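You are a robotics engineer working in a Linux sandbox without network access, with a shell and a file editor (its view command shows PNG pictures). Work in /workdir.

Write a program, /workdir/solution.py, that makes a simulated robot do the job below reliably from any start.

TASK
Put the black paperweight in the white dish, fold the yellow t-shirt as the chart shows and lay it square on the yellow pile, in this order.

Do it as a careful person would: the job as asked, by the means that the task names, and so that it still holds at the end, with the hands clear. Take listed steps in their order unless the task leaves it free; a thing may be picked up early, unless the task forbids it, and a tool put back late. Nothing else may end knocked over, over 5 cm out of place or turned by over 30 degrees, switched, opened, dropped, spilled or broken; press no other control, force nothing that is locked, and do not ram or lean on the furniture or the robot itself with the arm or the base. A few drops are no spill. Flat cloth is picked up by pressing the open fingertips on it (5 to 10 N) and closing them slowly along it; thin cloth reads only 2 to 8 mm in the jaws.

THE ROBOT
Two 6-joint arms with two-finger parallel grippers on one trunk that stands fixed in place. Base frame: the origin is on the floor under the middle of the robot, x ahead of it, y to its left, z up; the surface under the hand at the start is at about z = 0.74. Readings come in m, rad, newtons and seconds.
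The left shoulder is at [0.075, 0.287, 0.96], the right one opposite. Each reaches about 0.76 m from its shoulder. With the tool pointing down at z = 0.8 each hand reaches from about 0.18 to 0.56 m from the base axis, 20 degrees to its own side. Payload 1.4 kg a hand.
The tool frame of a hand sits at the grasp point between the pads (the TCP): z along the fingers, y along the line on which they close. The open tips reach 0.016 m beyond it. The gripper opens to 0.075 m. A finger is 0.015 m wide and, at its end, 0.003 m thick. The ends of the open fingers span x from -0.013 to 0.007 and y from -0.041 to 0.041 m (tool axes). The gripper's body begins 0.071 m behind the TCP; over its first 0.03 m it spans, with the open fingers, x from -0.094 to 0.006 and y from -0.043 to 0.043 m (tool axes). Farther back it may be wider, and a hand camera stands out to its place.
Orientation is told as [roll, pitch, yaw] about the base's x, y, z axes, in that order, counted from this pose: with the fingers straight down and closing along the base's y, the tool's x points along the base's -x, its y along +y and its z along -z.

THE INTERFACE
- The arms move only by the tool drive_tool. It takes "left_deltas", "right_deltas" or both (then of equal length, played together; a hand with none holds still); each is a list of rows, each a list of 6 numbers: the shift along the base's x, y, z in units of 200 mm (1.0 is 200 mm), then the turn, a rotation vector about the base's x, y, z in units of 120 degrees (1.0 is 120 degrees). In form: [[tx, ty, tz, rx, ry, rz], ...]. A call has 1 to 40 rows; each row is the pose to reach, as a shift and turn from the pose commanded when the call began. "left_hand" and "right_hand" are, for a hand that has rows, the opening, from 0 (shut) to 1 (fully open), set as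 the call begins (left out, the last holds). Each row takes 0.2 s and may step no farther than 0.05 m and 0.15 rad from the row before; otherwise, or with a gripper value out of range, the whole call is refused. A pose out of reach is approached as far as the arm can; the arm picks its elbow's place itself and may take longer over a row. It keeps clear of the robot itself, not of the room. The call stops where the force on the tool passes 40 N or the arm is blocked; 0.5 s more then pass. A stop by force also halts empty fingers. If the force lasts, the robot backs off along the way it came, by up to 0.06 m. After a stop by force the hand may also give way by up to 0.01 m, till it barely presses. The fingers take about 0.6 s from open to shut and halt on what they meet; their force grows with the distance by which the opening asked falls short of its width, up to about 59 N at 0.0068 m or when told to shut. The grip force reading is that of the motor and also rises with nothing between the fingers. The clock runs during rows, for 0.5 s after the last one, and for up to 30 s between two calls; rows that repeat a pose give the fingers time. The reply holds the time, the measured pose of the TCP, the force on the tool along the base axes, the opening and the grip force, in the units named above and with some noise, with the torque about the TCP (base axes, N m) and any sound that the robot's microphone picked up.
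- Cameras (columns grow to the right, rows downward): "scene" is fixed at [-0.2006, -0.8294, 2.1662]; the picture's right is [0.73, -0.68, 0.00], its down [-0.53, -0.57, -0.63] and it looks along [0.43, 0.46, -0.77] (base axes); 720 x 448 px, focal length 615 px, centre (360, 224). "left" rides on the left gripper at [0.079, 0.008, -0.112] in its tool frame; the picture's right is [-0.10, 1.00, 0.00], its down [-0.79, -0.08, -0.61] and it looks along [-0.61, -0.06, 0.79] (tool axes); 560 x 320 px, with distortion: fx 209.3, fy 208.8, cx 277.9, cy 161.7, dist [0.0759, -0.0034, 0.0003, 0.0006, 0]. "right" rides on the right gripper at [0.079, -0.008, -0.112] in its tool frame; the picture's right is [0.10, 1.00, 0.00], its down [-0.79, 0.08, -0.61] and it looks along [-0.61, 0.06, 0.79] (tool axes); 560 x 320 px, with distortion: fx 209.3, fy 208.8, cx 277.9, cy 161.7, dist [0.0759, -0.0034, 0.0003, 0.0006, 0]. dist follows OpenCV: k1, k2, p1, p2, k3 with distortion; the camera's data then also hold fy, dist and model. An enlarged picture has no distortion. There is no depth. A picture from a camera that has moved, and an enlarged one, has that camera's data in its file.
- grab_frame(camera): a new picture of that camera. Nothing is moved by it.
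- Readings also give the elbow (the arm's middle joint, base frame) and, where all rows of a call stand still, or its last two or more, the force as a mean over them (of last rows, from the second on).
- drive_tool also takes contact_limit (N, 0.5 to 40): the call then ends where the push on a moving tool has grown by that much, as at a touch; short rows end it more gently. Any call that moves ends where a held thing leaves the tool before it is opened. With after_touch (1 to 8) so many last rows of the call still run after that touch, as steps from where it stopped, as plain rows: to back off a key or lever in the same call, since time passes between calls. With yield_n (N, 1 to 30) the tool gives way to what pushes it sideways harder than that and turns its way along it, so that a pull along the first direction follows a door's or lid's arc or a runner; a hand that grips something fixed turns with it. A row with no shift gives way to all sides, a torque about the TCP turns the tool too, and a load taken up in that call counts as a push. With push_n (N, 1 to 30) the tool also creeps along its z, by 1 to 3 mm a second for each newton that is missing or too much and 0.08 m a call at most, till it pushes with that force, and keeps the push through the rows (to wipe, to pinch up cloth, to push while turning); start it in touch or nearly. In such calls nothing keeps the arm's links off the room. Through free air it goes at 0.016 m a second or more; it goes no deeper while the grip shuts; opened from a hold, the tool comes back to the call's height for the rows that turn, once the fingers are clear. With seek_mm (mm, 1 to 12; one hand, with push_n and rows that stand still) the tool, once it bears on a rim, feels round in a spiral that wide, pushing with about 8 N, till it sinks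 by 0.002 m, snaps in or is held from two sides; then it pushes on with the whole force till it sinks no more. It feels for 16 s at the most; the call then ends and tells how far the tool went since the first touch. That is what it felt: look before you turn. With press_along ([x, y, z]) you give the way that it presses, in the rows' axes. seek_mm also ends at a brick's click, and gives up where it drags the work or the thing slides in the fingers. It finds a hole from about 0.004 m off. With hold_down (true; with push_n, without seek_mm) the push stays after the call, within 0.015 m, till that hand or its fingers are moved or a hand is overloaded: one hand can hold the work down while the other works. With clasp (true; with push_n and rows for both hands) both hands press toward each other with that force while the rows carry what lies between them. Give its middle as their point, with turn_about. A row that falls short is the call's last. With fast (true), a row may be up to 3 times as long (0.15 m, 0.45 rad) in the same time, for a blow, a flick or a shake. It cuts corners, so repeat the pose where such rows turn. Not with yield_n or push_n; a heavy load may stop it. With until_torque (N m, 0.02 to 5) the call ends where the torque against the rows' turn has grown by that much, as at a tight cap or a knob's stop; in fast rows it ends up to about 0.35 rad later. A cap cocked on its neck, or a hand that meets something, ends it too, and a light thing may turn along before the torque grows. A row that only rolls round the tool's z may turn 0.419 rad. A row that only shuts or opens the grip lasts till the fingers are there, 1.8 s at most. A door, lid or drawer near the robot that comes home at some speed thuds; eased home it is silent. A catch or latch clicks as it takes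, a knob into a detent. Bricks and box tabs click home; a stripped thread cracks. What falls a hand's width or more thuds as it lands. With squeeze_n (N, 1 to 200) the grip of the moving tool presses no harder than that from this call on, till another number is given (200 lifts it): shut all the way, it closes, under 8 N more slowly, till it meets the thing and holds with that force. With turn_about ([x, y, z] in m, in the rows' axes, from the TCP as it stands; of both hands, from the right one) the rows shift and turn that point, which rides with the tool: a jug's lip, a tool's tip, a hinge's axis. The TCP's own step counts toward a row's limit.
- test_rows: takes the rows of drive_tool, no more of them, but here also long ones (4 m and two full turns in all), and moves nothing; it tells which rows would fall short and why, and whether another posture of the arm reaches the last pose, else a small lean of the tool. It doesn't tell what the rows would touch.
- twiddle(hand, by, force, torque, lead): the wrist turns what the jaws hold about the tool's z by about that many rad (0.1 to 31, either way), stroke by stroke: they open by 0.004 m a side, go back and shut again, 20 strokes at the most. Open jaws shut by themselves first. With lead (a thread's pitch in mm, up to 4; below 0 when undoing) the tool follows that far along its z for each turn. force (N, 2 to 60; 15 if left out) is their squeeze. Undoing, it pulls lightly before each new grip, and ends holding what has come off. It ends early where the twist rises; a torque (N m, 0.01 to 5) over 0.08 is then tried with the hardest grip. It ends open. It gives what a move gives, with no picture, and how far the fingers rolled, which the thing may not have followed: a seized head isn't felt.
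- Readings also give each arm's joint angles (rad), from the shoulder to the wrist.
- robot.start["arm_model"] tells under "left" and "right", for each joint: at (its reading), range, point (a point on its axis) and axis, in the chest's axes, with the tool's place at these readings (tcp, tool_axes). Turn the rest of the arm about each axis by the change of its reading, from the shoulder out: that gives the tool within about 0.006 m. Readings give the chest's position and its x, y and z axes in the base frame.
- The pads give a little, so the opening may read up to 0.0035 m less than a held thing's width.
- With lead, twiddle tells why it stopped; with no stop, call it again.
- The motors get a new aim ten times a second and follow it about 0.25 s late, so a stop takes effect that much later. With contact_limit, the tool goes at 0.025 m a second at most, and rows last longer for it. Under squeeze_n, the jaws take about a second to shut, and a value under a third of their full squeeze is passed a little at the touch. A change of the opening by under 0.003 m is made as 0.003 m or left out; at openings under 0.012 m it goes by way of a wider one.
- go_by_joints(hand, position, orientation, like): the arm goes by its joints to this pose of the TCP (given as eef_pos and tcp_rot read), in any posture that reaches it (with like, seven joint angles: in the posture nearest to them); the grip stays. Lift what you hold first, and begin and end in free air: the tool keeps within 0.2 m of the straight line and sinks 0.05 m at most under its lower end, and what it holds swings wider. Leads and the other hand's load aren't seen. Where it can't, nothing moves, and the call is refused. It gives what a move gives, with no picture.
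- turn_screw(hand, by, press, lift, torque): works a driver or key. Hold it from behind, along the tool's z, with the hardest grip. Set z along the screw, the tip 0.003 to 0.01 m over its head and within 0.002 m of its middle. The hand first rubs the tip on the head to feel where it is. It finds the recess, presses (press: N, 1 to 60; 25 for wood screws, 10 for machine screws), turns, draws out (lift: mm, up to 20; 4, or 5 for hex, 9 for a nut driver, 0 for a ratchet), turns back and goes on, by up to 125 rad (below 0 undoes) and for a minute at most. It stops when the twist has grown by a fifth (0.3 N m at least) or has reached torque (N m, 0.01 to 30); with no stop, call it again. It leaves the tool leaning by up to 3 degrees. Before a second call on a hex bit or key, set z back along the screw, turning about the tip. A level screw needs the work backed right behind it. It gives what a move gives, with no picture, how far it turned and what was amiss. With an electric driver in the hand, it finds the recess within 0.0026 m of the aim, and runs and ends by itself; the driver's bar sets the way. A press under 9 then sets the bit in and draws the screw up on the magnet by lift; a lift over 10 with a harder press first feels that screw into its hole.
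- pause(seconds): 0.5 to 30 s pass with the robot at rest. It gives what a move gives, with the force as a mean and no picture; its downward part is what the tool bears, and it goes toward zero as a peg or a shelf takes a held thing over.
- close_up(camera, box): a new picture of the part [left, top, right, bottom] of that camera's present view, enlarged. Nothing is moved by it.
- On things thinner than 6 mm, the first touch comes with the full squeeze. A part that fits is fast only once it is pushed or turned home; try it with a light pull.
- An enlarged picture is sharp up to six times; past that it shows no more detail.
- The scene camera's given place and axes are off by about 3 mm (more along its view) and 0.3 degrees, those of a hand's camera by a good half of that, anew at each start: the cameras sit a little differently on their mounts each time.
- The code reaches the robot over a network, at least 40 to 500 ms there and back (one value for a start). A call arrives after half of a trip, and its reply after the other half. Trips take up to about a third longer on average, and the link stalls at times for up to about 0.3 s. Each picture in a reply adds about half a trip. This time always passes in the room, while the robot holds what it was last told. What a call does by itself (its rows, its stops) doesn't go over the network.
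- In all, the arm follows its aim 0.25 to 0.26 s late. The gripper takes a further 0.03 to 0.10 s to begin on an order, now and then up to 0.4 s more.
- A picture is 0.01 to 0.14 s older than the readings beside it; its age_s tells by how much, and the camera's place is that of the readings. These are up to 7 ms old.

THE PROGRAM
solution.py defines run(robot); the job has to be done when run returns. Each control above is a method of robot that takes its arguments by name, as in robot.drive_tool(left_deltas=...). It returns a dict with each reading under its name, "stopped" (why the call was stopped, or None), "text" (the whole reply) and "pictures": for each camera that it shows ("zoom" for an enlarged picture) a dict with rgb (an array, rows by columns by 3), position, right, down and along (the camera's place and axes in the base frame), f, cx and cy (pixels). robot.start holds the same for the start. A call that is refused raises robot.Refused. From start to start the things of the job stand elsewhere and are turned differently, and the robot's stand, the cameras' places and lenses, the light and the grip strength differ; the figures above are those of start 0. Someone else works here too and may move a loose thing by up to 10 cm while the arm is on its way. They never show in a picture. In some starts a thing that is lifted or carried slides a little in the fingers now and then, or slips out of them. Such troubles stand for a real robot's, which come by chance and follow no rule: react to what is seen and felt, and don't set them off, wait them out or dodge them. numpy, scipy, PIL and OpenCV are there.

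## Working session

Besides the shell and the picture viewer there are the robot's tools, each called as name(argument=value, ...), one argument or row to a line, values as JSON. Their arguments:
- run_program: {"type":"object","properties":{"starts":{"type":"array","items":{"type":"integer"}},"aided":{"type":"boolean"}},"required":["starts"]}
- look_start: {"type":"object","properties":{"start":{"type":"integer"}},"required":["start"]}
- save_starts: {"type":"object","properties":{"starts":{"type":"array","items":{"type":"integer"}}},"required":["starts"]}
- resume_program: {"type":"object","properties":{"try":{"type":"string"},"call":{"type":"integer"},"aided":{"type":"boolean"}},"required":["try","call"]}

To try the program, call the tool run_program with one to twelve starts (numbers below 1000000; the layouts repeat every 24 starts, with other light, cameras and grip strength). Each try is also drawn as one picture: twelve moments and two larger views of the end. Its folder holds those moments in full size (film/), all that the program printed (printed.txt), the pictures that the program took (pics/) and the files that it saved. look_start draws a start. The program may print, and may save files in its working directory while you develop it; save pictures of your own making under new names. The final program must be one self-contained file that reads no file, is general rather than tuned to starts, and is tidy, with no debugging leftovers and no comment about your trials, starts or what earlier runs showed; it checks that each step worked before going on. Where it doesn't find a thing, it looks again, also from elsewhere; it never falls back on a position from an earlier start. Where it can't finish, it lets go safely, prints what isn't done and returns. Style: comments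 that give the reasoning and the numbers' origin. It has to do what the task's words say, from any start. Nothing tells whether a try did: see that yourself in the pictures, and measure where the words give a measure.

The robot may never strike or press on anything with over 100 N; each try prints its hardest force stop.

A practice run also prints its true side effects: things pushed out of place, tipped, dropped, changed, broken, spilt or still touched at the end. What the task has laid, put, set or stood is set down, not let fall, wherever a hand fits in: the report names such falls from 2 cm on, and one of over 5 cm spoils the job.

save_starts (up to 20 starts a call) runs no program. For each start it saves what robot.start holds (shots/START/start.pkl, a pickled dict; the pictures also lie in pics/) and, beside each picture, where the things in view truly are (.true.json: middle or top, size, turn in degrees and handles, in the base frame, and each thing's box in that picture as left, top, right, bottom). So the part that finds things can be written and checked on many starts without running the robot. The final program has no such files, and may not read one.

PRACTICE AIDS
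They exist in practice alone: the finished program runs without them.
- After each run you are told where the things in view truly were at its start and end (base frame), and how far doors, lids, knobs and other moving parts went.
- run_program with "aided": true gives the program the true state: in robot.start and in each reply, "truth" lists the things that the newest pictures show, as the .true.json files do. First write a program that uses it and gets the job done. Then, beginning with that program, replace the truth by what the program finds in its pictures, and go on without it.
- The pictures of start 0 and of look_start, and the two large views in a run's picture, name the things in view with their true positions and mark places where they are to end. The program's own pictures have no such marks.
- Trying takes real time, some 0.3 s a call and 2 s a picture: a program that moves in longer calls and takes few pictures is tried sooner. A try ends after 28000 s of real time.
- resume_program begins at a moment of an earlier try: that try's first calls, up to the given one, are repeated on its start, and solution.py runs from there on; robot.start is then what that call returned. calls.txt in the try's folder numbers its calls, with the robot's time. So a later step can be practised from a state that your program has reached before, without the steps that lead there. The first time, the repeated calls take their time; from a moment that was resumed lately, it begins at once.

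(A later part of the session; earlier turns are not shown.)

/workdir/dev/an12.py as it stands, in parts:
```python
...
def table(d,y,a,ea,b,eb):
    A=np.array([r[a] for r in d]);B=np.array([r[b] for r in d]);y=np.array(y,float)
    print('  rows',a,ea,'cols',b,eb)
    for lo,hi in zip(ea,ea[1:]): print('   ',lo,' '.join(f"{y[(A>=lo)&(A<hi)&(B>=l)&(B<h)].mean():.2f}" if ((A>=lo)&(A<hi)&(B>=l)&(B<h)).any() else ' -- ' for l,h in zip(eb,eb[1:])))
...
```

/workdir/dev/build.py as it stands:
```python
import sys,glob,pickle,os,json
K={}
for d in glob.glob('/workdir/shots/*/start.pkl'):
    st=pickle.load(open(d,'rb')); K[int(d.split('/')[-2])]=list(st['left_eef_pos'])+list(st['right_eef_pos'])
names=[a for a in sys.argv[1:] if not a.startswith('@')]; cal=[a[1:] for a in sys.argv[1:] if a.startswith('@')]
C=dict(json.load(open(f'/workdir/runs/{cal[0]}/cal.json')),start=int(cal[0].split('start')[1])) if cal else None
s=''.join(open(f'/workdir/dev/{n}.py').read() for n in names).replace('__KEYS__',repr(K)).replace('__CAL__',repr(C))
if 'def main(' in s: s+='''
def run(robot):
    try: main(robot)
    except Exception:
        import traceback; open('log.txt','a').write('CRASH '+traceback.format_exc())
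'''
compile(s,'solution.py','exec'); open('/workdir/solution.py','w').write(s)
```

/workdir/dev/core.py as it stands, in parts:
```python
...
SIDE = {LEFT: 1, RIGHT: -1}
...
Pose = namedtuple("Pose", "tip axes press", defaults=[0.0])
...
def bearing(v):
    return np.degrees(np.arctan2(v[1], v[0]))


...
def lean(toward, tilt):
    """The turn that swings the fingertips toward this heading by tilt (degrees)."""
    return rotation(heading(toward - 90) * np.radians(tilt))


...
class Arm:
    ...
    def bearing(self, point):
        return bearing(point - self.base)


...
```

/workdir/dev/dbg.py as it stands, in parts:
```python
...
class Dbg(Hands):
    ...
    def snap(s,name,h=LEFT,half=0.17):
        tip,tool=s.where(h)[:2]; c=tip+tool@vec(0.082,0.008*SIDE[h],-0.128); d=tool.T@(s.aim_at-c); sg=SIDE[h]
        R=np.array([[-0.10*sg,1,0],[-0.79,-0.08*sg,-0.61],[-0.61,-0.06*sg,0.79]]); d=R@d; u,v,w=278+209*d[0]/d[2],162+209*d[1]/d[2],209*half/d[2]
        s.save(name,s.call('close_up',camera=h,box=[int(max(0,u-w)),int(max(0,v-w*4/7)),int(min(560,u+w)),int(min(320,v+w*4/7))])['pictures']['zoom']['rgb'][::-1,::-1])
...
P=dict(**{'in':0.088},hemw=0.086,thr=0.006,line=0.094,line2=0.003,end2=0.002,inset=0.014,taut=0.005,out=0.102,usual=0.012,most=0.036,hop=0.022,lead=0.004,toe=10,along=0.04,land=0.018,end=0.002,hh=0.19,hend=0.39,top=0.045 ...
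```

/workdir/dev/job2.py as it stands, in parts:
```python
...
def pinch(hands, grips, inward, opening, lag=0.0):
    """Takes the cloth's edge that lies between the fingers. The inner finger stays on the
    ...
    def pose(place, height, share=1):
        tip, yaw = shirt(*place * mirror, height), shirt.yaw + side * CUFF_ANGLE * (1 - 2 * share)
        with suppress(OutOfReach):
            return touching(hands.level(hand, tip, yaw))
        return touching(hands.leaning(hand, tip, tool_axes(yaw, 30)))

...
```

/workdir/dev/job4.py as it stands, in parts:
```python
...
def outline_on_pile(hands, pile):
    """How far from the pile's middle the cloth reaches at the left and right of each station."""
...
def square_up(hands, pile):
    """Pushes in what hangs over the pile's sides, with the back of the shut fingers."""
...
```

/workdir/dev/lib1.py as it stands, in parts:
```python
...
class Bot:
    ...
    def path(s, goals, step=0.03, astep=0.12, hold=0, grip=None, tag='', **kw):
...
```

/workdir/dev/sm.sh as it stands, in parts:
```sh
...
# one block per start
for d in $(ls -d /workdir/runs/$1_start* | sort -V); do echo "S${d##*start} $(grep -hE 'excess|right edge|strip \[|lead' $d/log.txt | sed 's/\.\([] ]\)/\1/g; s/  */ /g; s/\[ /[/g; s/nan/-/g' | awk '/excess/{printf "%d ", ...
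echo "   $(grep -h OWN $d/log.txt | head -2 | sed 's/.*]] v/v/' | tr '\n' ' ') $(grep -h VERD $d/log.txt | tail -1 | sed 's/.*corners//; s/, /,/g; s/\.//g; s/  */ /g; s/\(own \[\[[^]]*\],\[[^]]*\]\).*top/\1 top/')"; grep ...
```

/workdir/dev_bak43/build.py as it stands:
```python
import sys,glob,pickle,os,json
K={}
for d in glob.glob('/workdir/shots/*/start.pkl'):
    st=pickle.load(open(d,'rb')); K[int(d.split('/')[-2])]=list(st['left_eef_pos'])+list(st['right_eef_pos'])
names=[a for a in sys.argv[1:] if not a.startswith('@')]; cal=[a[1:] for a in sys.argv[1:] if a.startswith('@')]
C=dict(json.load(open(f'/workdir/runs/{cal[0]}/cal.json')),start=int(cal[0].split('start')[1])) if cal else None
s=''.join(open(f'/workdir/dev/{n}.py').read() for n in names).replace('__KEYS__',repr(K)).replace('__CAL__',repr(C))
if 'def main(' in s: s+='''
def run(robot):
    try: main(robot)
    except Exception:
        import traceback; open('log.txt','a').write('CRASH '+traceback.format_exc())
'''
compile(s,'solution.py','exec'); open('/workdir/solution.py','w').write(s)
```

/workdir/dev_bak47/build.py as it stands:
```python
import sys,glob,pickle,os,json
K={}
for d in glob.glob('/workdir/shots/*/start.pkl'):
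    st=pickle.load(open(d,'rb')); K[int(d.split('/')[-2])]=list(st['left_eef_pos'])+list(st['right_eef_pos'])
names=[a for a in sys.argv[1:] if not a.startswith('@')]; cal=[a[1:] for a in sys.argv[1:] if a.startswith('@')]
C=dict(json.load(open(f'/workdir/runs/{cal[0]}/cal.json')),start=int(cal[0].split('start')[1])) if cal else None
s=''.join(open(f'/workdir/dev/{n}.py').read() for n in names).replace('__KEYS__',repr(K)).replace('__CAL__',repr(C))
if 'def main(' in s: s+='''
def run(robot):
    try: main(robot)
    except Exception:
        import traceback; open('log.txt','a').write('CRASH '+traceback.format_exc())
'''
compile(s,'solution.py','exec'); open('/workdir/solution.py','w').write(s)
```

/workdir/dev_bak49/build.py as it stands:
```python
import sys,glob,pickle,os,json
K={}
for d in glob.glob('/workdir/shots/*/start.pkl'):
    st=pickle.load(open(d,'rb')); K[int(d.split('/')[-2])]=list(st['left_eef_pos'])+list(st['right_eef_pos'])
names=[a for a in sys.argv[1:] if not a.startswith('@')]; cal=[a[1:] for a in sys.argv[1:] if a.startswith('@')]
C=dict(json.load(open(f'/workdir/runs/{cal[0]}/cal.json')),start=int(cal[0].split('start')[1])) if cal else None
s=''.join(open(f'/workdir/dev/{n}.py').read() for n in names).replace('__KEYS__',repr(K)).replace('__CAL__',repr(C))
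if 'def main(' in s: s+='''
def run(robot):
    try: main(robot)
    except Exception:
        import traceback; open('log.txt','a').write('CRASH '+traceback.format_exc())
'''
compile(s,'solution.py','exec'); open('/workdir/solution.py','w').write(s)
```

View /tmp/sheet.png

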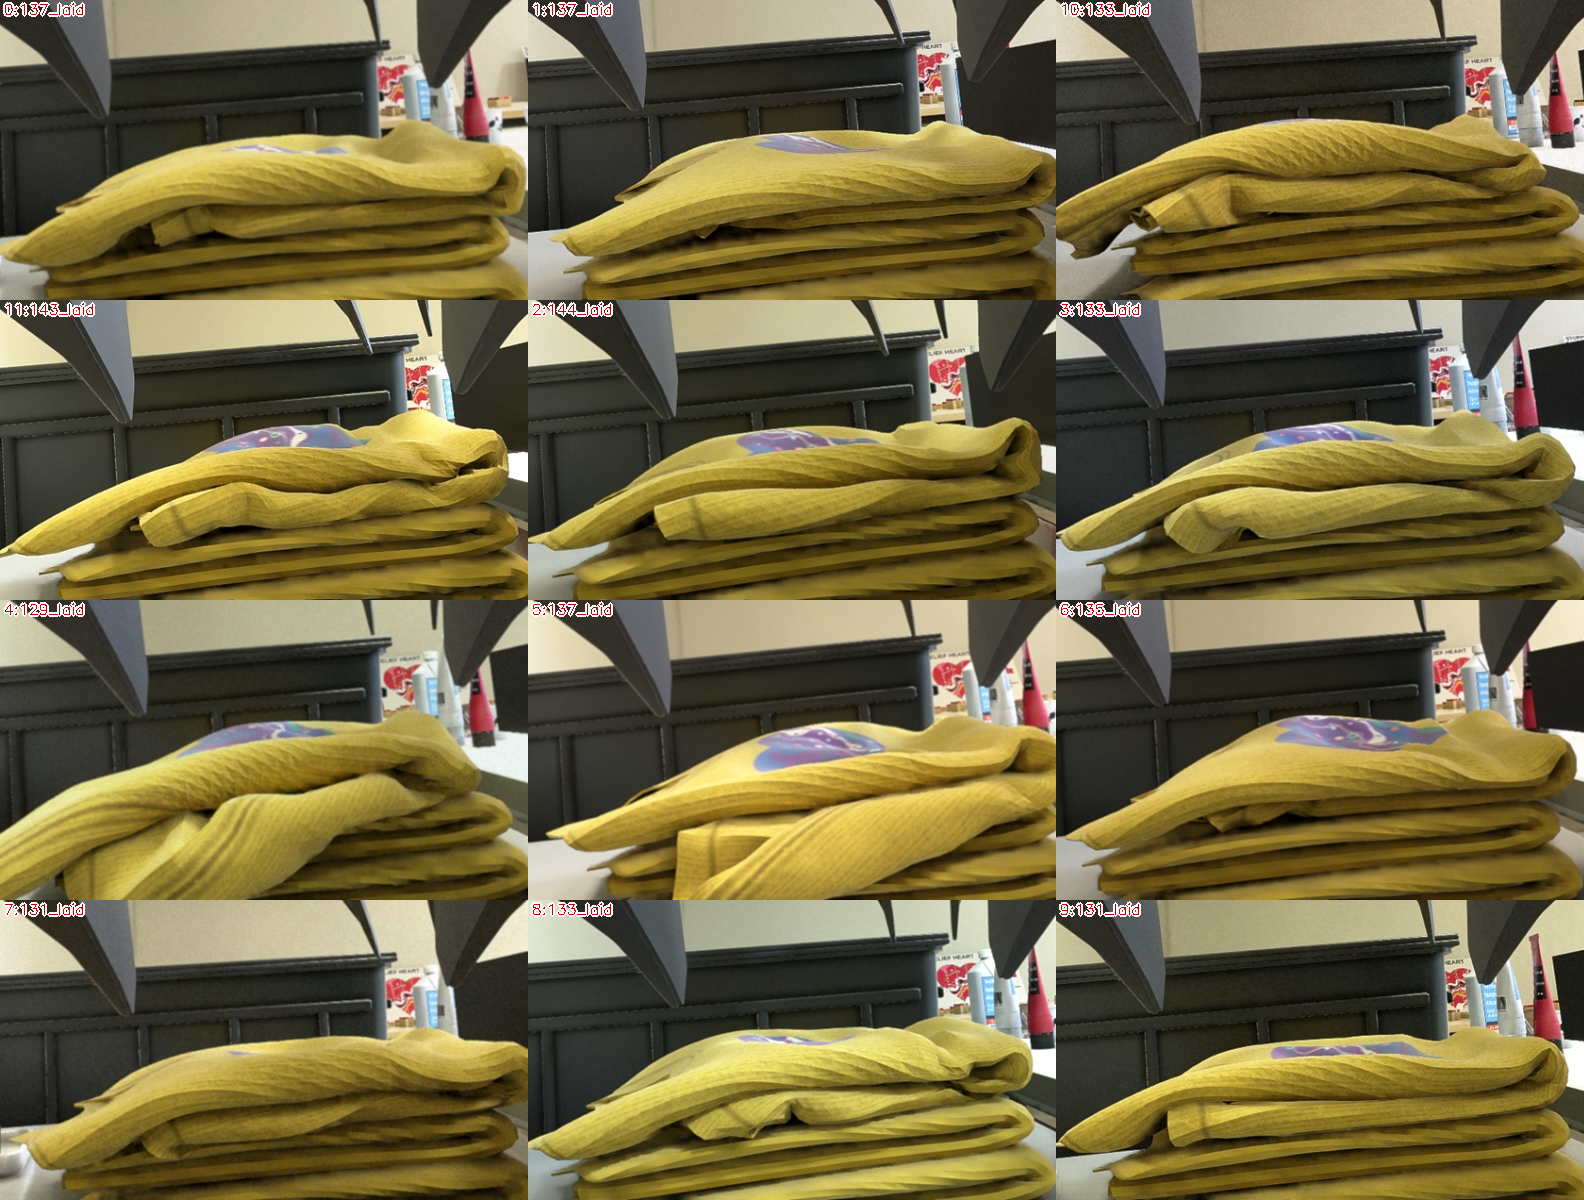

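```bash
cd /workdir; for r in 049 050; do for s in 0 1 2 3 4 5 6 7 8 9 10 11; do echo -n "$r $s: "; grep -hE '^\[[0-9]+\] (pinch) .*\|' runs/${r}_start$s/log.txt | sed -E 's/.* l \[[^ ]* +[^ ]+ +([0-9.]+) *\].* o=([0-9.]+) \| r \[ *[^ ]* +[^ ]+ +([0-9.]+) *\].* o=([0-9.]+)/z \1 \3 o \2 \4 ;/' | tr '\n' ' '; grep -h 'hem [lr]' runs/${r}_start$s/log.txt | awk '{printf "%s ",$4}'; grep -h 'VERDICT laid' runs/${r}_start$s/log.txt | sed 's/.*corners//; s/, /,/g; s/neck.*own//; s/\(\[\[[^]]*\],\[[^]]*\]\),\[[^]]*\],\[[^]]*\]\] top/\1 top/' | tr '\n' ' '; echo; done; done; grep -l 'roll' dev*/e*.py | head; grep -h "roll" dev/e2[0-9].py | cut -c1-200 | head
```

```text
049 0: z 0.741 0.743 o 3.3 2.7 ; z 0.753 0.751 o 6.6 5.7 ;    [[-109,-70],[96,-80],[92,88],[-109,91]]  [[71,47],[74,-57] top 37 
049 1: z 0.74 0.743 o 3.3 2.3 ; z 0.751 0.75 o 6.3 5.6 ;    [[-107,-73],[94,-97],[102,85],[-108,85]]  [[50,56],[74,-52] top 34 
049 2: z 0.743 0.747 o 6.1 2.5 ; z 0.753 0.752 o 6.5 5.0 ;    [[-109,-88],[88,-119],[109,71],[-110,77]]  [[53,49],[72,-90] top 36 
049 3: z 0.744 0.743 o 5.1 1.5 ; z 0.754 0.751 o 4.8 5.6 ;    [[-107,-70],[100,-95],[109,77],[-111,79]]  [[74,71],[70,-57] top 36 
049 4: z 0.743 0.743 o 5.6 0.3 ;       
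049 5: z 0.742 0.743 o 3.1 1.5 ; z 0.753 0.75 o 5.9 5.3 ;    [[-99,-85],[113,-94],[96,106],[-120,71]]  [[69,111],[68,-47] top 35 
049 6: z 0.742 0.744 o 2.8 2.5 ; z 0.752 0.75 o 5.0 6.2 ;    [[-109,-80],[100,-88],[99,95],[-108,88]]  [[77,114],[62,-38] top 36 
049 7: z 0.741 0.743 o 2.3 3.5 ; z 0.753 0.751 o 7.0 3.5 ;      [[-105,-74],[86,-122],[87,96],[-112,88]]  [[54,63],[78,-67] top 39 
049 8: z 0.741 0.744 o 4.4 1.6 ; z 0.751 0.751 o 6.0 5.2 ;    [[-104,-73],[99,-96],[96,100],[-106,81]]  [[70,61],[82,-37] top 31 
049 9: z 0.742 0.744 o 0.0 0.0 ; z 0.742 0.743 o 1.9 0.0 ; z 0.742 0.743 o 1.9 0.2 ;       
049 10: z 0.743 0.743 o 4.2 2.1 ; z 0.753 0.75 o 4.9 5.6 ;    [[-104,-76],[103,-85],[96,108],[-106,79]]  [[81,59],[62,-60] top 37 
049 11: z 0.745 0.744 o 4.5 2.6 ; z 0.752 0.75 o 6.1 6.1 ;    [[-105,-79],[98,-83],[96,99],[-117,81]]  [[56,66],[64,-44] top 37 
050 0: z 0.745 0.748 o 3.3 4.2 ; z 0.753 0.751 o 6.3 5.7 ; 0.084 0.079  [[-108,-76],[110,-74],[97,108],[-107,90]]  [[50,60],[54,-45] top 36 
050 1: z 0.745 0.748 o 5.0 4.0 ; z 0.751 0.75 o 5.9 5.9 ; 0.091 0.074  [[-112,-78],[95,-83],[97,90],[-108,91]]  [[65,44],[68,-52] top 34 
050 2: z 0.748 0.752 o 4.3 4.0 ; z 0.754 0.753 o 7.2 6.1 ; 0.091 0.077  [[-109,-88],[102,-94],[106,78],[-107,79]]  [[58,62],[52,-50] top 35 
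050 3: z 0.749 0.749 o 4.2 3.8 ; z 0.753 0.751 o 4.2 6.2 ; 0.091 0.078  [[-111,-81],[103,-95],[100,94],[-108,90]]  [[64,71],[62,-50] top 35 
050 4: z 0.748 0.748 o 4.7 4.0 ; z 0.754 0.752 o 1.9 5.6 ; 0.087 0.073  [[-106,-75],[103,-112],[119,104],[-89,82]]  [[67,100],[53,-52] top 38 
050 5: z 0.751 0.749 o 4.7 3.7 ; z 0.754 0.751 o 5.0 6.8 ; 0.098 0.076  [[-110,-83],[92,-106],[103,90],[-111,84]]  [[64,119],[44,-58] top 36 
050 6: z 0.745 0.749 o 3.1 3.4 ; z 0.75 0.75 o 5.9 6.2 ; 0.082 0.073  [[-113,-72],[94,-81],[94,91],[-111,82]]  [[58,46],[61,-31] top 42 
050 7: z 0.747 0.748 o 4.7 2.7 ; z 0.752 0.752 o 5.9 5.9 ; 0.085 0.072  [[-110,-71],[101,-84],[90,115],[-115,83]]  [[57,59],[77,-62] top 33 
050 8: z 0.745 0.749 o 4.4 4.4 ; z 0.751 0.752 o 6.8 5.7 ; 0.089 0.076  [[-107,-71],[98,-91],[103,91],[-102,82]]  [[35,69],[32,-65] top 37 
050 9: z 0.747 0.749 o 4.8 4.3 ; z 0.747 0.749 o 6.6 5.6 ; 0.083 0.079  [[-107,-73],[98,-94],[111,86],[-102,81]]  [[72,44],[80,-63] top 31 
050 10: z 0.749 0.748 o 5.3 2.4 ; z 0.753 0.75 o 3.8 5.9 ; 0.082 0.069  [[-101,-75],[111,-106],[121,103],[-84,90]]  [[92,88],[58,-52] top 39 
050 11: z 0.747 0.749 o 3.2 4.2 ; z 0.752 0.75 o 4.8 5.8 ; 0.089 0.077  [[-95,-88],[117,-84],[106,88],[-106,71]]  [[60,68],[19,-37] top 41 
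dev/e12.py
dev/e6.py
dev/e7.py
dev_bak43/e12.py
dev_bak43/e6.py
dev_bak43/e7.py
dev_bak47/e12.py
dev_bak47/e6.py
dev_bak47/e7.py
dev_bak49/e12.py
```

```bash
cd /workdir; mkdir -p /tmp/pk; for s in 0 1 2 3 4 5 6 7 8 9 10 11; do ls runs/050_start$s/*_pk.png | head -1; done > /tmp/l.txt; python3 - <<'E'
import cv2,numpy as np
ims=[cv2.imread(l.strip()) for l in open('/tmp/l.txt')]
for i,m in enumerate(ims): cv2.putText(m,str(i),(3,18),0,0.6,(255,255,255),2)
cv2.imwrite('/tmp/sheet.png',np.vstack([np.hstack(ims[:6]),np.hstack(ims[6:])]))
E
```

```text
(no output)
```

View /tmp/sheet.png

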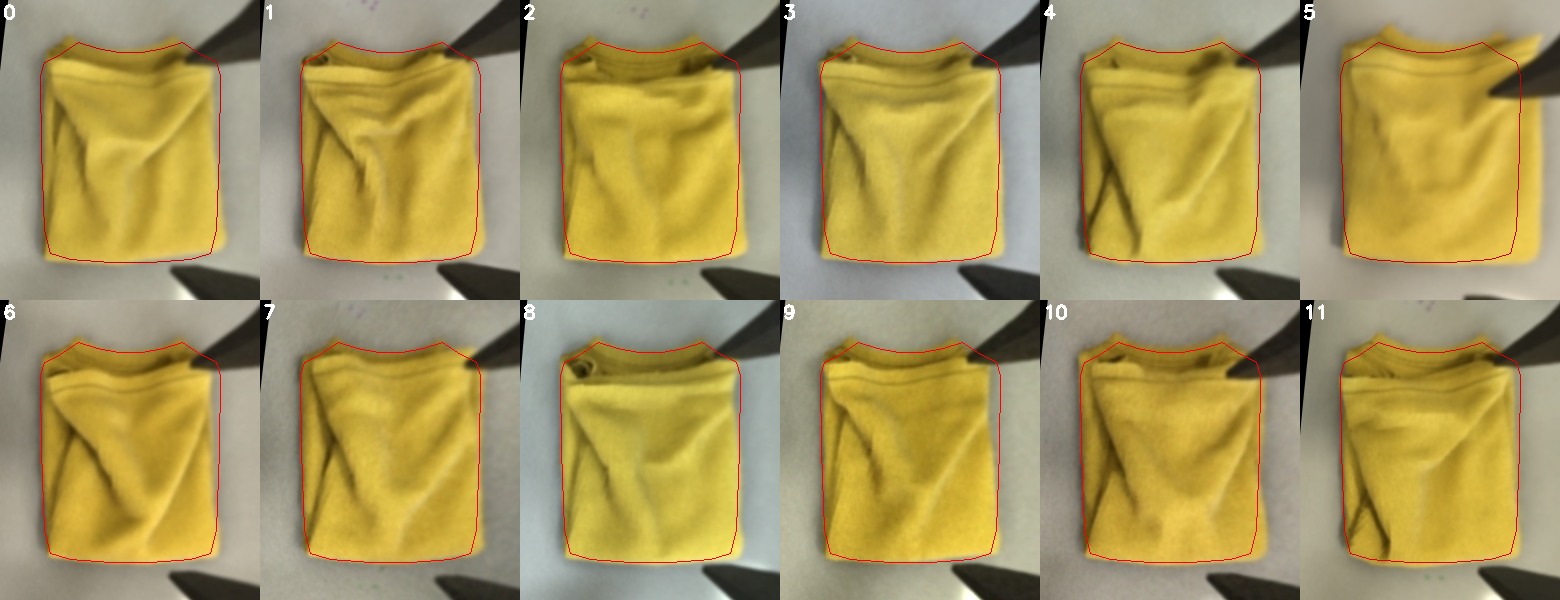

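```bash
cd /workdir; cat > dev/ed.py <<'E'
def sub(f,a,b):
    p=f'/workdir/dev/{f}.py'; s=open(p).read(); assert s.count(a)==1,(f,a,s.count(a)); open(p,'w').write(s.replace(a,b))
E
python3 - <<'E'
import sys; sys.path.insert(0,'/workdir/dev')
from ed import sub
sub('job2','def pinch(hands, grips, inward, opening, lag=0.0):','def pinch(hands, grips, inward, opening, tip_over, lag=0.0):')
sub('job2','''    the opening, and by the lag that the cloth's resistance gives it. Returns whether all
    hands hold cloth."""
''','''    the opening, and by the lag that the cloth's resistance gives it. The jaws tip over by
    so many degrees to bring the outer finger down to the table. Returns whether all hands
    hold cloth."""
    grips = {hand: Pose(grip.tip, lean(bearing(inward), tip_over) @ grip.axes) for hand, grip in grips.items()}
''')
sub('job2','''    # The outer finger has to be down on the table; a retry tips the jaws toward it.
''','')
sub('job2','pinch(hands, {hand: Pose(grip.tip, lean(bearing(inward), tip_over) @ grip.axes)}, inward, opening)','pinch(hands, {hand: grip}, inward, opening, tip_over)')
sub('job2',"np.degrees(np.arccos(-pose.axes[2,2])).round()","np.degrees(np.arccos(min(1,-pose.axes[2,2]))).round()")
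sub('job3','pinch(hands, grips, strip.u, opening)',"pinch(hands, grips, strip.u, opening, P['hroll'])")
sub('job4',"    for _ in range(3):\n        edge = Frame","    for least in P['least'], P['least'] - 0.001, 0:\n        edge = Frame")
sub('job4',"if pinch(hands, grips, -edge.u, opening, lag=0.012):","if pinch(hands, grips, -edge.u, opening, P['froll'], lag=0.012) and min(map(hands.opening, SIDE)) > least:")
sub('job4',"np.clip((0.235 - x) * 400, 0, 15)","np.clip((0.24 - x) * 500, 0, 22)")
sub('dbg',"hemw=0.086,","hroll=8,froll=13,least=0.005,hemw=0.086,")
sub('e31',"n=b.n; square_up(b,Q)\n    if b.n>n+3: b.snap('tucked',half=0.15)\n","outline_on_pile(b,Q)\n")
E
cat > dev/pin.sh <<'E'
#!/bin/bash
for d in $(ls -d /workdir/runs/$1_start* | sort -V); do echo -n "${d##*start}: "; grep -hE '^\[[0-9]+\] (pinch) .*\|' $d/log.txt | sed -E 's/.* l \[[^ ]* +[^ ]+ +([0-9.]+) *\].* o=([0-9.]+) \| r \[ *[^ ]* +[^ ]+ +([0-9.]+) *\].* o=([0-9.]+)/z \1 \3 o \2 \4 ;/' | sed 's/0\.7//g' | tr '\n' ' '; grep -h 'VERDICT laid' $d/log.txt | sed 's/.*corners//; s/, /,/g; s/\.//g; s/\(own \[\[[^]]*\],\[[^]]*\]\).*top/\1 top/; s/  */ /g' | tr '\n' ' '; echo; grep -hE '!!|^<run|^[A-Za-z]*Error' $d/log.txt | cut -c1-150; done
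E
chmod +x dev/pin.sh; cat > dev/pks.py <<'E'
import cv2,numpy as np,glob,sys
r=sys.argv[1]; rows=[]
ds=sorted(glob.glob(f'/workdir/runs/{r}_start*'),key=lambda d:int(d.split('start')[1]))
for spec in sys.argv[2:]:
    pat,i=spec.split(':'); ims=[]
    for d in ds:
        f=sorted(glob.glob(f'{d}/*_{pat}.png')); m=cv2.imread(f[int(i)]) if f else np.zeros((300,260,3),np.uint8)
        m=cv2.resize(m,(int(m.shape[1]*300/m.shape[0]),300)); cv2.putText(m,d.split('start')[1],(3,18),0,0.6,(255,255,255),2); ims.append(m)
    n=max(1,1600//max(m.shape[1] for m in ims))
    rows+=[np.hstack(ims[k:k+n]) for k in range(0,len(ims),n)]
W=max(r.shape[1] for r in rows)
cv2.imwrite('/tmp/sheet.png',np.vstack([np.pad(r,((0,0),(0,W-r.shape[1]),(0,0))) for r in rows]))
E
python3 dev/build.py core see dbg job1 job2 job3 job4 e31
```

```text
(no output)
```

run_program(
  starts=[0,2,3,4,5,6,7,10,11],
  aided=true,
)

```text
start 0: the program ran to its end; ended at 278 s after 139 calls; force stops 0; side effects: none; picture: runs/051_start0/film.png
truly, at the start (base frame, m): black paperweight middle [0.394, -0.251, 0.794], turned -94.0 degrees; tee dish top [0.63, -0.291, 0.744], turned -110.0 degrees; yellow t-shirt middle [0.498, 0.137, 0.742], its own corners (two of the hem, then the upper outer ends) [[0.277, -0.042, 0.742], [0.257, 0.29, 0.742], [0.598, 0.396, 0.743], [0.627, -0.108, 0.743]], the middle of its top edge [0.701, 0.149, 0.742], 100% lying open; folded yellow t-shirt middle [0.411, -0.255, 0.771], turned -92.0 degrees; folded yellow t-shirt middle [0.41, -0.254, 0.75], turned -95.0 degrees; white dish middle [0.63, -0.291, 0.748], turned -110.0 degrees
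truly, at the end (base frame, m): black paperweight middle [0.621, -0.292, 0.756], turned -100.0 degrees; tee dish top [0.63, -0.291, 0.744], turned -110.0 degrees; yellow t-shirt middle [0.383, -0.251, 0.798], its own corners (two of the hem, then the upper outer ends) [[0.467, -0.181, 0.798], [0.45, -0.317, 0.79], [0.421, -0.196, 0.803], [0.408, -0.26, 0.794]], the middle of its top edge [0.502, -0.266, 0.783], 27% lying open; folded yellow t-shirt middle [0.411, -0.255, 0.771], turned -92.0 degrees; folded yellow t-shirt middle [0.41, -0.254, 0.75], turned -95.0 degrees; white dish middle [0.63, -0.291, 0.748], turned -110.0 degrees; folding chart middle [0.834, -0.152, 0.873], turned -90.0 degrees

start 2: the program ran to its end; ended at 133 s after 78 calls; force stops 1, the hardest at 40 N; side effects: none; picture: runs/051_start2/film.png
truly, at the start (base frame, m): black paperweight middle [0.296, -0.272, 0.794], turned -87.0 degrees; tee dish top [0.536, -0.19, 0.744], turned -103.0 degrees; yellow t-shirt middle [0.41, 0.156, 0.742], its own corners (two of the hem, then the upper outer ends) [[0.175, -0.005, 0.742], [0.183, 0.328, 0.742], [0.531, 0.405, 0.743], [0.519, -0.099, 0.743]], the middle of its top edge [0.613, 0.151, 0.742], 100% lying open; folded yellow t-shirt middle [0.314, -0.274, 0.771], turned -86.0 degrees; tote lid middle [0.445, -0.725, 0.886], turned 180.0 degrees; folded yellow t-shirt middle [0.315, -0.269, 0.75], turned -89.0 degrees; storage tote middle [0.445, -0.725, 0.737], turned 180.0 degrees; white dish middle [0.536, -0.19, 0.748], turned -103.0 degrees
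truly, at the end (base frame, m): black paperweight middle [0.64, -0.069, 0.763], turned 96.0 degrees; tee dish top [0.536, -0.19, 0.744], turned -103.0 degrees; yellow t-shirt middle [0.41, 0.156, 0.742], its own corners (two of the hem, then the upper outer ends) [[0.175, -0.005, 0.742], [0.183, 0.328, 0.742], [0.531, 0.405, 0.743], [0.519, -0.099, 0.743]], the middle of its top edge [0.613, 0.151, 0.742], 100% lying open; white dish middle [0.536, -0.19, 0.748], turned -103.0 degrees; folded yellow t-shirt middle [0.314, -0.274, 0.771], turned -86.0 degrees; folded yellow t-shirt middle [0.315, -0.269, 0.75], turned -89.0 degrees; divider block middle [0.3, 0.58, 0.75], turned -90.0 degrees; folding chart middle [0.754, -0.227, 0.873], turned -90.0 degrees; panel rest middle [0.46, 0.64, 0.757], turned -90.0 degrees

start 3: the program ran to its end; ended at 283 s after 137 calls; force stops 0; side effects: none; picture: runs/051_start3/film.png
truly, at the start (base frame, m): black paperweight middle [0.343, -0.277, 0.794], turned -95.0 degrees; tee dish top [0.623, -0.18, 0.744], turned -86.0 degrees; yellow t-shirt middle [0.441, 0.171, 0.742], its own corners (two of the hem, then the upper outer ends) [[0.206, 0.01, 0.742], [0.214, 0.342, 0.742], [0.562, 0.42, 0.743], [0.55, -0.084, 0.743]], the middle of its top edge [0.644, 0.166, 0.742], 100% lying open; folded yellow t-shirt middle [0.36, -0.282, 0.771], turned -94.0 degrees; folded yellow t-shirt middle [0.359, -0.282, 0.75], turned -96.0 degrees; white dish middle [0.623, -0.18, 0.748], turned -86.0 degrees; folding chart middle [0.8, -0.22, 0.873], turned -90.0 degrees
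truly, at the end (base frame, m): black paperweight middle [0.622, -0.179, 0.756], turned -87.0 degrees; tee dish top [0.624, -0.179, 0.744], turned -86.0 degrees; yellow t-shirt middle [0.35, -0.27, 0.794], its own corners (two of the hem, then the upper outer ends) [[0.41, -0.211, 0.783], [0.423, -0.382, 0.795], [0.394, -0.208, 0.802], [0.412, -0.276, 0.79]], the middle of its top edge [0.479, -0.25, 0.781], 31% lying open; folded yellow t-shirt middle [0.36, -0.282, 0.771], turned -94.0 degrees; folded yellow t-shirt middle [0.359, -0.282, 0.75], turned -96.0 degrees; white dish middle [0.624, -0.179, 0.748], turned -86.0 degrees

start 4: the program ran to its end; ended at 291 s after 135 calls; force stops 0; side effects: none; picture: runs/051_start4/film.png
truly, at the start (base frame, m): black paperweight middle [0.335, -0.295, 0.794], turned -90.0 degrees; tee dish top [0.564, -0.333, 0.744], turned -71.0 degrees; yellow t-shirt middle [0.447, 0.089, 0.742], its own corners (two of the hem, then the upper outer ends) [[0.217, -0.08, 0.742], [0.214, 0.253, 0.742], [0.56, 0.342, 0.743], [0.564, -0.163, 0.743]], the middle of its top edge [0.65, 0.091, 0.742], 100% lying open; folded yellow t-shirt middle [0.353, -0.298, 0.771], turned -89.0 degrees; folded yellow t-shirt middle [0.352, -0.295, 0.75], turned -91.0 degrees; white dish middle [0.564, -0.333, 0.748], turned -71.0 degrees; folding chart middle [0.762, -0.267, 0.873], turned -91.0 degrees
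truly, at the end (base frame, m): black paperweight middle [0.564, -0.331, 0.756], turned -94.0 degrees; tee dish top [0.564, -0.333, 0.744], turned -71.0 degrees; yellow t-shirt middle [0.336, -0.3, 0.796], its own corners (two of the hem, then the upper outer ends) [[0.427, -0.252, 0.787], [0.396, -0.35, 0.796], [0.376, -0.245, 0.793], [0.379, -0.342, 0.802]], the middle of its top edge [0.447, -0.313, 0.785], 26% lying open; folded yellow t-shirt middle [0.353, -0.298, 0.771], turned -89.0 degrees; folded yellow t-shirt middle [0.352, -0.295, 0.75], turned -91.0 degrees; white dish middle [0.564, -0.333, 0.748], turned -71.0 degrees; folding chart middle [0.762, -0.267, 0.873], turned -91.0 degrees

start 5: the program ran to its end; ended at 251 s after 137 calls; force stops 0; side effects: none; picture: runs/051_start5/film.png
truly, at the start (base frame, m): black paperweight middle [0.389, -0.257, 0.794], turned -89.0 degrees; tee dish top [0.652, -0.187, 0.744], turned -100.0 degrees; yellow t-shirt middle [0.512, 0.146, 0.742], its own corners (two of the hem, then the upper outer ends) [[0.28, -0.02, 0.742], [0.281, 0.313, 0.742], [0.628, 0.398, 0.743], [0.626, -0.107, 0.743]], the middle of its top edge [0.715, 0.145, 0.742], 100% lying open; folded yellow t-shirt middle [0.407, -0.259, 0.771], turned -88.0 degrees; folded yellow t-shirt middle [0.405, -0.255, 0.75], turned -90.0 degrees
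truly, at the end (base frame, m): black paperweight middle [0.65, -0.19, 0.756], turned -87.0 degrees; tee dish top [0.652, -0.187, 0.744], turned -100.0 degrees; yellow t-shirt middle [0.38, -0.261, 0.795], its own corners (two of the hem, then the upper outer ends) [[0.473, -0.214, 0.79], [0.469, -0.322, 0.783], [0.432, -0.203, 0.8], [0.416, -0.315, 0.805]], the middle of its top edge [0.491, -0.247, 0.783], 27% lying open; folded yellow t-shirt middle [0.406, -0.26, 0.771], turned -88.0 degrees; folded yellow t-shirt middle [0.405, -0.255, 0.75], turned -90.0 degrees; white dish middle [0.652, -0.187, 0.748], turned -100.0 degrees

start 6: the program ran to its end; ended at 292 s after 139 calls; force stops 0; side effects: none; picture: runs/051_start6/film.png
truly, at the start (base frame, m): black paperweight middle [0.339, -0.265, 0.794], turned -93.0 degrees; tee dish top [0.595, -0.228, 0.744], turned -75.0 degrees; yellow t-shirt middle [0.451, 0.155, 0.742], its own corners (two of the hem, then the upper outer ends) [[0.226, -0.019, 0.742], [0.214, 0.313, 0.742], [0.557, 0.411, 0.743], [0.575, -0.093, 0.743]], the middle of its top edge [0.654, 0.162, 0.742], 100% lying open; folded yellow t-shirt middle [0.357, -0.269, 0.771], turned -92.0 degrees; folded yellow t-shirt middle [0.355, -0.268, 0.75], turned -94.0 degrees; white dish middle [0.595, -0.228, 0.748], turned -75.0 degrees
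truly, at the end (base frame, m): black paperweight middle [0.592, -0.228, 0.756], turned -92.0 degrees; tee dish top [0.595, -0.228, 0.744], turned -75.0 degrees; yellow t-shirt middle [0.329, -0.264, 0.795], its own corners (two of the hem, then the upper outer ends) [[0.422, -0.214, 0.785], [0.403, -0.315, 0.791], [0.371, -0.207, 0.794], [0.368, -0.301, 0.799]], the middle of its top edge [0.446, -0.263, 0.783], 28% lying open; folded yellow t-shirt middle [0.357, -0.269, 0.771], turned -92.0 degrees; folded yellow t-shirt middle [0.355, -0.268, 0.75], turned -94.0 degrees; white dish middle [0.595, -0.228, 0.748], turned -75.0 degrees; folding chart middle [0.795, -0.184, 0.873], turned -89.0 degrees

start 7: the program ran to its end; ended at 284 s after 135 calls; force stops 0; side effects: none; picture: runs/051_start7/film.png
truly, at the start (base frame, m): black paperweight middle [0.301, -0.292, 0.794], turned -91.0 degrees; tee dish top [0.532, -0.391, 0.744], turned -77.0 degrees; yellow t-shirt middle [0.406, 0.029, 0.742], its own corners (two of the hem, then the upper outer ends) [[0.179, -0.143, 0.742], [0.17, 0.189, 0.742], [0.514, 0.284, 0.743], [0.527, -0.22, 0.743]], the middle of its top edge [0.609, 0.034, 0.742], 100% lying open; folded yellow t-shirt middle [0.319, -0.296, 0.771], turned -90.0 degrees; folded yellow t-shirt middle [0.317, -0.293, 0.75], turned -93.0 degrees; white dish middle [0.532, -0.391, 0.748], turned -77.0 degrees
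truly, at the end (base frame, m): black paperweight middle [0.526, -0.392, 0.756], turned -121.0 degrees; tee dish top [0.532, -0.391, 0.744], turned -77.0 degrees; yellow t-shirt middle [0.304, -0.291, 0.796], its own corners (two of the hem, then the upper outer ends) [[0.379, -0.24, 0.789], [0.388, -0.36, 0.786], [0.364, -0.241, 0.796], [0.371, -0.327, 0.794]], the middle of its top edge [0.417, -0.292, 0.783], 26% lying open; folded yellow t-shirt middle [0.319, -0.296, 0.771], turned -90.0 degrees; folded yellow t-shirt middle [0.317, -0.293, 0.75], turned -93.0 degrees; white dish middle [0.532, -0.391, 0.748], turned -77.0 degrees

start 10: the program ran to its end; ended at 264 s after 137 calls; force stops 0; side effects: none; picture: runs/051_start10/film.png
truly, at the start (base frame, m): black paperweight middle [0.354, -0.293, 0.794], turned -90.0 degrees; tee dish top [0.611, -0.333, 0.744], turned -77.0 degrees; yellow t-shirt middle [0.445, 0.088, 0.742], its own corners (two of the hem, then the upper outer ends) [[0.221, -0.088, 0.742], [0.207, 0.245, 0.742], [0.549, 0.345, 0.743], [0.57, -0.159, 0.743]], the middle of its top edge [0.648, 0.097, 0.742], 100% lying open; folded yellow t-shirt middle [0.372, -0.295, 0.771], turned -88.0 degrees; folded yellow t-shirt middle [0.37, -0.292, 0.75], turned -91.0 degrees; white dish middle [0.611, -0.333, 0.748], turned -77.0 degrees; folding chart middle [0.782, -0.25, 0.873], turned -89.0 degrees
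truly, at the end (base frame, m): black paperweight middle [0.609, -0.334, 0.756], turned -99.0 degrees; tee dish top [0.611, -0.333, 0.744], turned -77.0 degrees; yellow t-shirt middle [0.36, -0.297, 0.797], its own corners (two of the hem, then the upper outer ends) [[0.446, -0.23, 0.786], [0.436, -0.352, 0.787], [0.417, -0.258, 0.791], [0.428, -0.3, 0.794]], the middle of its top edge [0.47, -0.319, 0.783], 26% lying open; folded yellow t-shirt middle [0.372, -0.295, 0.771], turned -88.0 degrees; folded yellow t-shirt middle [0.37, -0.292, 0.75], turned -91.0 degrees; white dish middle [0.611, -0.333, 0.748], turned -77.0 degrees; folding chart middle [0.782, -0.25, 0.873], turned -89.0 degrees

start 11: the program ran to its end; ended at 306 s after 137 calls; force stops 0; side effects: none; picture: runs/051_start11/film.png
truly, at the start (base frame, m): black paperweight middle [0.298, -0.295, 0.794], turned -91.0 degrees; tee dish top [0.537, -0.248, 0.744], turned -86.0 degrees; yellow t-shirt middle [0.426, 0.14, 0.742], its own corners (two of the hem, then the upper outer ends) [[0.195, -0.027, 0.742], [0.195, 0.306, 0.742], [0.541, 0.392, 0.743], [0.541, -0.113, 0.743]], the middle of its top edge [0.629, 0.14, 0.742], 100% lying open; folded yellow t-shirt middle [0.316, -0.298, 0.771], turned -90.0 degrees; folded yellow t-shirt middle [0.314, -0.296, 0.75], turned -92.0 degrees; white dish middle [0.537, -0.248, 0.748], turned -86.0 degrees; folding chart middle [0.744, -0.171, 0.873], turned -90.0 degrees
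truly, at the end (base frame, m): black paperweight middle [0.531, -0.248, 0.756], turned -87.0 degrees; tee dish top [0.537, -0.248, 0.744], turned -86.0 degrees; yellow t-shirt middle [0.299, -0.304, 0.796], its own corners (two of the hem, then the upper outer ends) [[0.373, -0.258, 0.799], [0.374, -0.357, 0.785], [0.351, -0.26, 0.798], [0.351, -0.34, 0.801]], the middle of its top edge [0.411, -0.302, 0.783], 27% lying open; folded yellow t-shirt middle [0.316, -0.298, 0.771], turned -90.0 degrees; folded yellow t-shirt middle [0.314, -0.296, 0.75], turned -92.0 degrees; white dish middle [0.537, -0.248, 0.748], turned -86.0 degrees; folding chart middle [0.744, -0.171, 0.873], turned -90.0 degrees
```

```bash
cd /workdir; dev/pin.sh 051; python3 dev/pks.py 051 pk:0 pile:-1
```

```text
0: z 45 49 o 3.9 4.8 ; z 52 5 o 6.6 5.7 ;  [[-114,-77],[89,-88],[91,72],[-112,93]] neck [91 -8] own [[53,76],[41,-61] top 41 
2: 
   !![31] STOP stopped in row 6 (right hand): the force on the tool passed its limit at 40 N (the readings are from after the stop); the commanded pos
<run_path>.Trouble: the paperweight is not in the dish
3: z 48 47 o 4.3 4.3 ; z 52 49 o 7.2 5.3 ;  [[-103,-77],[127,-47],[88,113],[-114,83]] neck [116 40] own [[45,74],[70,-95] top 32 
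4: z 48 47 o 5.0 5.3 ; z 53 5 o 5.3 6.8 ;  [[-112,-73],[66,-102],[103,75],[-105,86]] neck [ 94 -17] own [[75,45],[42,-53] top 43 
5: z 45 48 o 4.3 4.7 ; z 51 49 o 8.4 5.9 ;  [[-115,-83],[82,-91],[76,99],[-118,86]] neck [85 10] own [[69,44],[61,-64] top 35 
6: z 47 48 o 5.0 4.5 ; z 52 48 o 6.7 6.7 ;  [[-122,-81],[84,-82],[80,100],[-123,90]] neck [89 9] own [[63,57],[48,-44] top 35 
7: z 46 46 o 4.7 4.7 ; z 5 5 o 6.6 5.5 ;  [[-105,-73],[94,-86],[86,104],[-108,85]] neck [98 4] own [[60,56],[69,-64] top 33 
10: z 49 48 o 5.3 4.2 ; z 52 48 o 7.7 6.6 ;  [[-114,-70],[81,-107],[103,79],[-97,84]] neck [ 97 -27] own [[76,62],[62,-59] top 37 
11: z 47 48 o 3.8 4.5 ; z 52 48 o 6.4 7.0 ;  [[-109,-80],[82,-104],[95,78],[-111,80]] neck [95 -4] own [[57,40],[58,-59] top 37 
```

View /tmp/sheet.png

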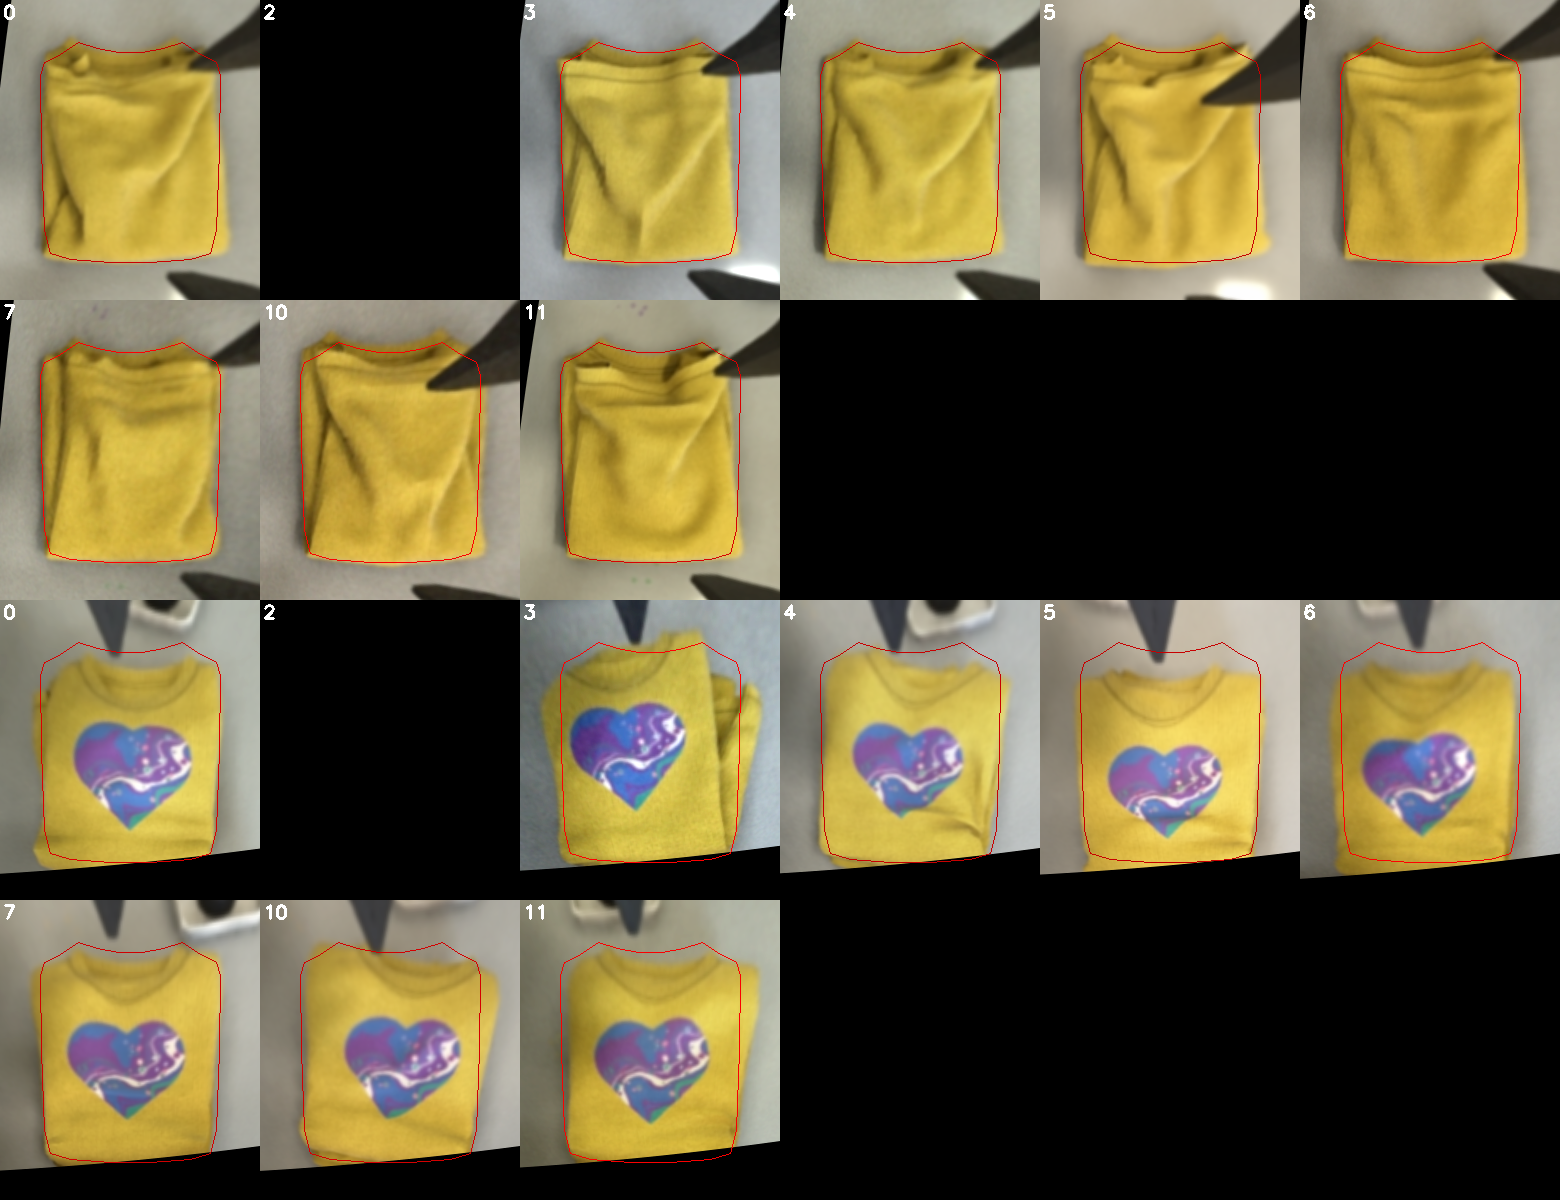

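```bash
cd /workdir; cut -c1-190 runs/051_start2/log.txt | sed 's/  */ /g' | head -70; cat runs/051_start2/printed.txt | tail -3
```

```text
shirt [-5. -0.5 0.1] [176, 183, 249, 309, 205, 174, 176, 237]
 dish [ 0.53 -0.2 0.744] 0.096
 dish [ 0.534 -0.19 0.744] 0.094
 weight None 0.012
 pile [ 0.315 -0.279] 3.1 0.75
 weight [ 0.296 -0.277 0.782] 0.002
 T [ 0.296 -0.272 0.794] [ 0.536 -0.19 0.748] [ 0.314 -0.274 0.771]
 weight [ 0.299 -0.274 0.782] 0.0031
[25] grip t=41 w=52 r [ 0.303 -0.273 0.786] e=[-2 -1 -3] 1d F=[0 0 0] o=44.6
[27] carry t=46 w=58 r [ 0.543 -0.188 0.81 ] e=[8 2 6] 2d F=[0 0 0] o=44.6
 dish [ 0.642 -0.146 0.744] 0.055
[29] carry t=48 w=63 r [ 0.637 -0.147 0.804] e=[-6 -2 0] 22d F=[-3 0 1] o=44.6
 dish [ 0.732 -0.094 0.744] 0.051
 !![31] STOP stopped in row 6 (right hand): the force on the tool passed its limit at 40 N (the readings are from after the stop); the commanded pose is now the measured one
[31] carry t=50 w=68 r [ 0.68 -0.119 0.793] e=[0 0 0] 0d F=[-3 -1 0] o=44.6
 T [ 0.64 -0.069 0.763] [ 0.536 -0.19 0.748] [ 0.314 -0.274 0.771]
 dish [ 0.536 -0.194 0.744] 0.096
 weight None 0.012
 pile [ 0.315 -0.28 ] 2.9 0.77
 weight None 0.012
 weight [ 0.435 -0.157 0.744] 0.0013
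 T [ 0.64 -0.069 0.763] [ 0.536 -0.19 0.748] [ 0.314 -0.274 0.771]
 weight None 0.012
 weight None 0.012
 T [ 0.64 -0.069 0.763] [ 0.536 -0.19 0.748] [ 0.314 -0.274 0.771]
 dish [ 0.534 -0.192 0.744] 0.096
 weight None 0.012
 pile [ 0.314 -0.28 ] 2.9 0.78
 weight None 0.012
 weight [ 0.432 -0.155 0.744] 0.002
 T [ 0.64 -0.069 0.763] [ 0.536 -0.19 0.748] [ 0.314 -0.274 0.771]
 weight None 0.012
 weight None 0.012
 T [ 0.64 -0.069 0.763] [ 0.536 -0.19 0.748] [ 0.314 -0.274 0.771]
 dish [ 0.536 -0.192 0.744] 0.098
 weight None 0.012
 pile [ 0.314 -0.28 ] 3.1 0.77
 weight None 0.012
 weight [ 0.431 -0.154 0.744] 0.0024
 T [ 0.64 -0.069 0.763] [ 0.536 -0.19 0.748] [ 0.314 -0.274 0.771]
 weight None 0.012
 weight None 0.012
 T [ 0.64 -0.069 0.763] [ 0.536 -0.19 0.748] [ 0.314 -0.274 0.771]
 dish [ 0.534 -0.192 0.744] 0.093
 weight None 0.012
 pile [ 0.314 -0.279] 2.9 0.79
 weight None 0.012
 weight [ 0.431 -0.152 0.744] 0.0011
 T [ 0.64 -0.069 0.763] [ 0.536 -0.19 0.748] [ 0.314 -0.274 0.771]
 weight None 0.012
 weight None 0.012
 T [ 0.64 -0.069 0.763] [ 0.536 -0.19 0.748] [ 0.314 -0.274 0.771]
 dish [ 0.534 -0.192 0.744] 0.097
 weight None 0.012
 pile [ 0.314 -0.28 ] 2.9 0.77
 weight None 0.012
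 weight [ 0.434 -0.158 0.744] 0.001
 T [ 0.64 -0.069 0.763] [ 0.536 -0.19 0.748] [ 0.314 -0.274 0.771]
 weight None 0.012
 weight None 0.012
 T [ 0.64 -0.069 0.763] [ 0.536 -0.19 0.748] [ 0.314 -0.274 0.771]
CRASH Traceback (most recent call last):
 File "solution.py", line 1403, in run
 try: main(robot)
 ~~~~^^^^^^^
 File "solution.py", line 1396, in main
 b=Dbg(robot); S=survey(b); b.park(LEFT); Q=put_weight_in_dish(b); b.things(); b.park(RIGHT); b.mark('pile',Q); b.mark('shirt',S)
 ~~~~~~~~~~~~~~~~~~^^^
 File "solution.py", line 908, in put_weight_in_dish
 raise Trouble("the paperweight is not in the dish")
```

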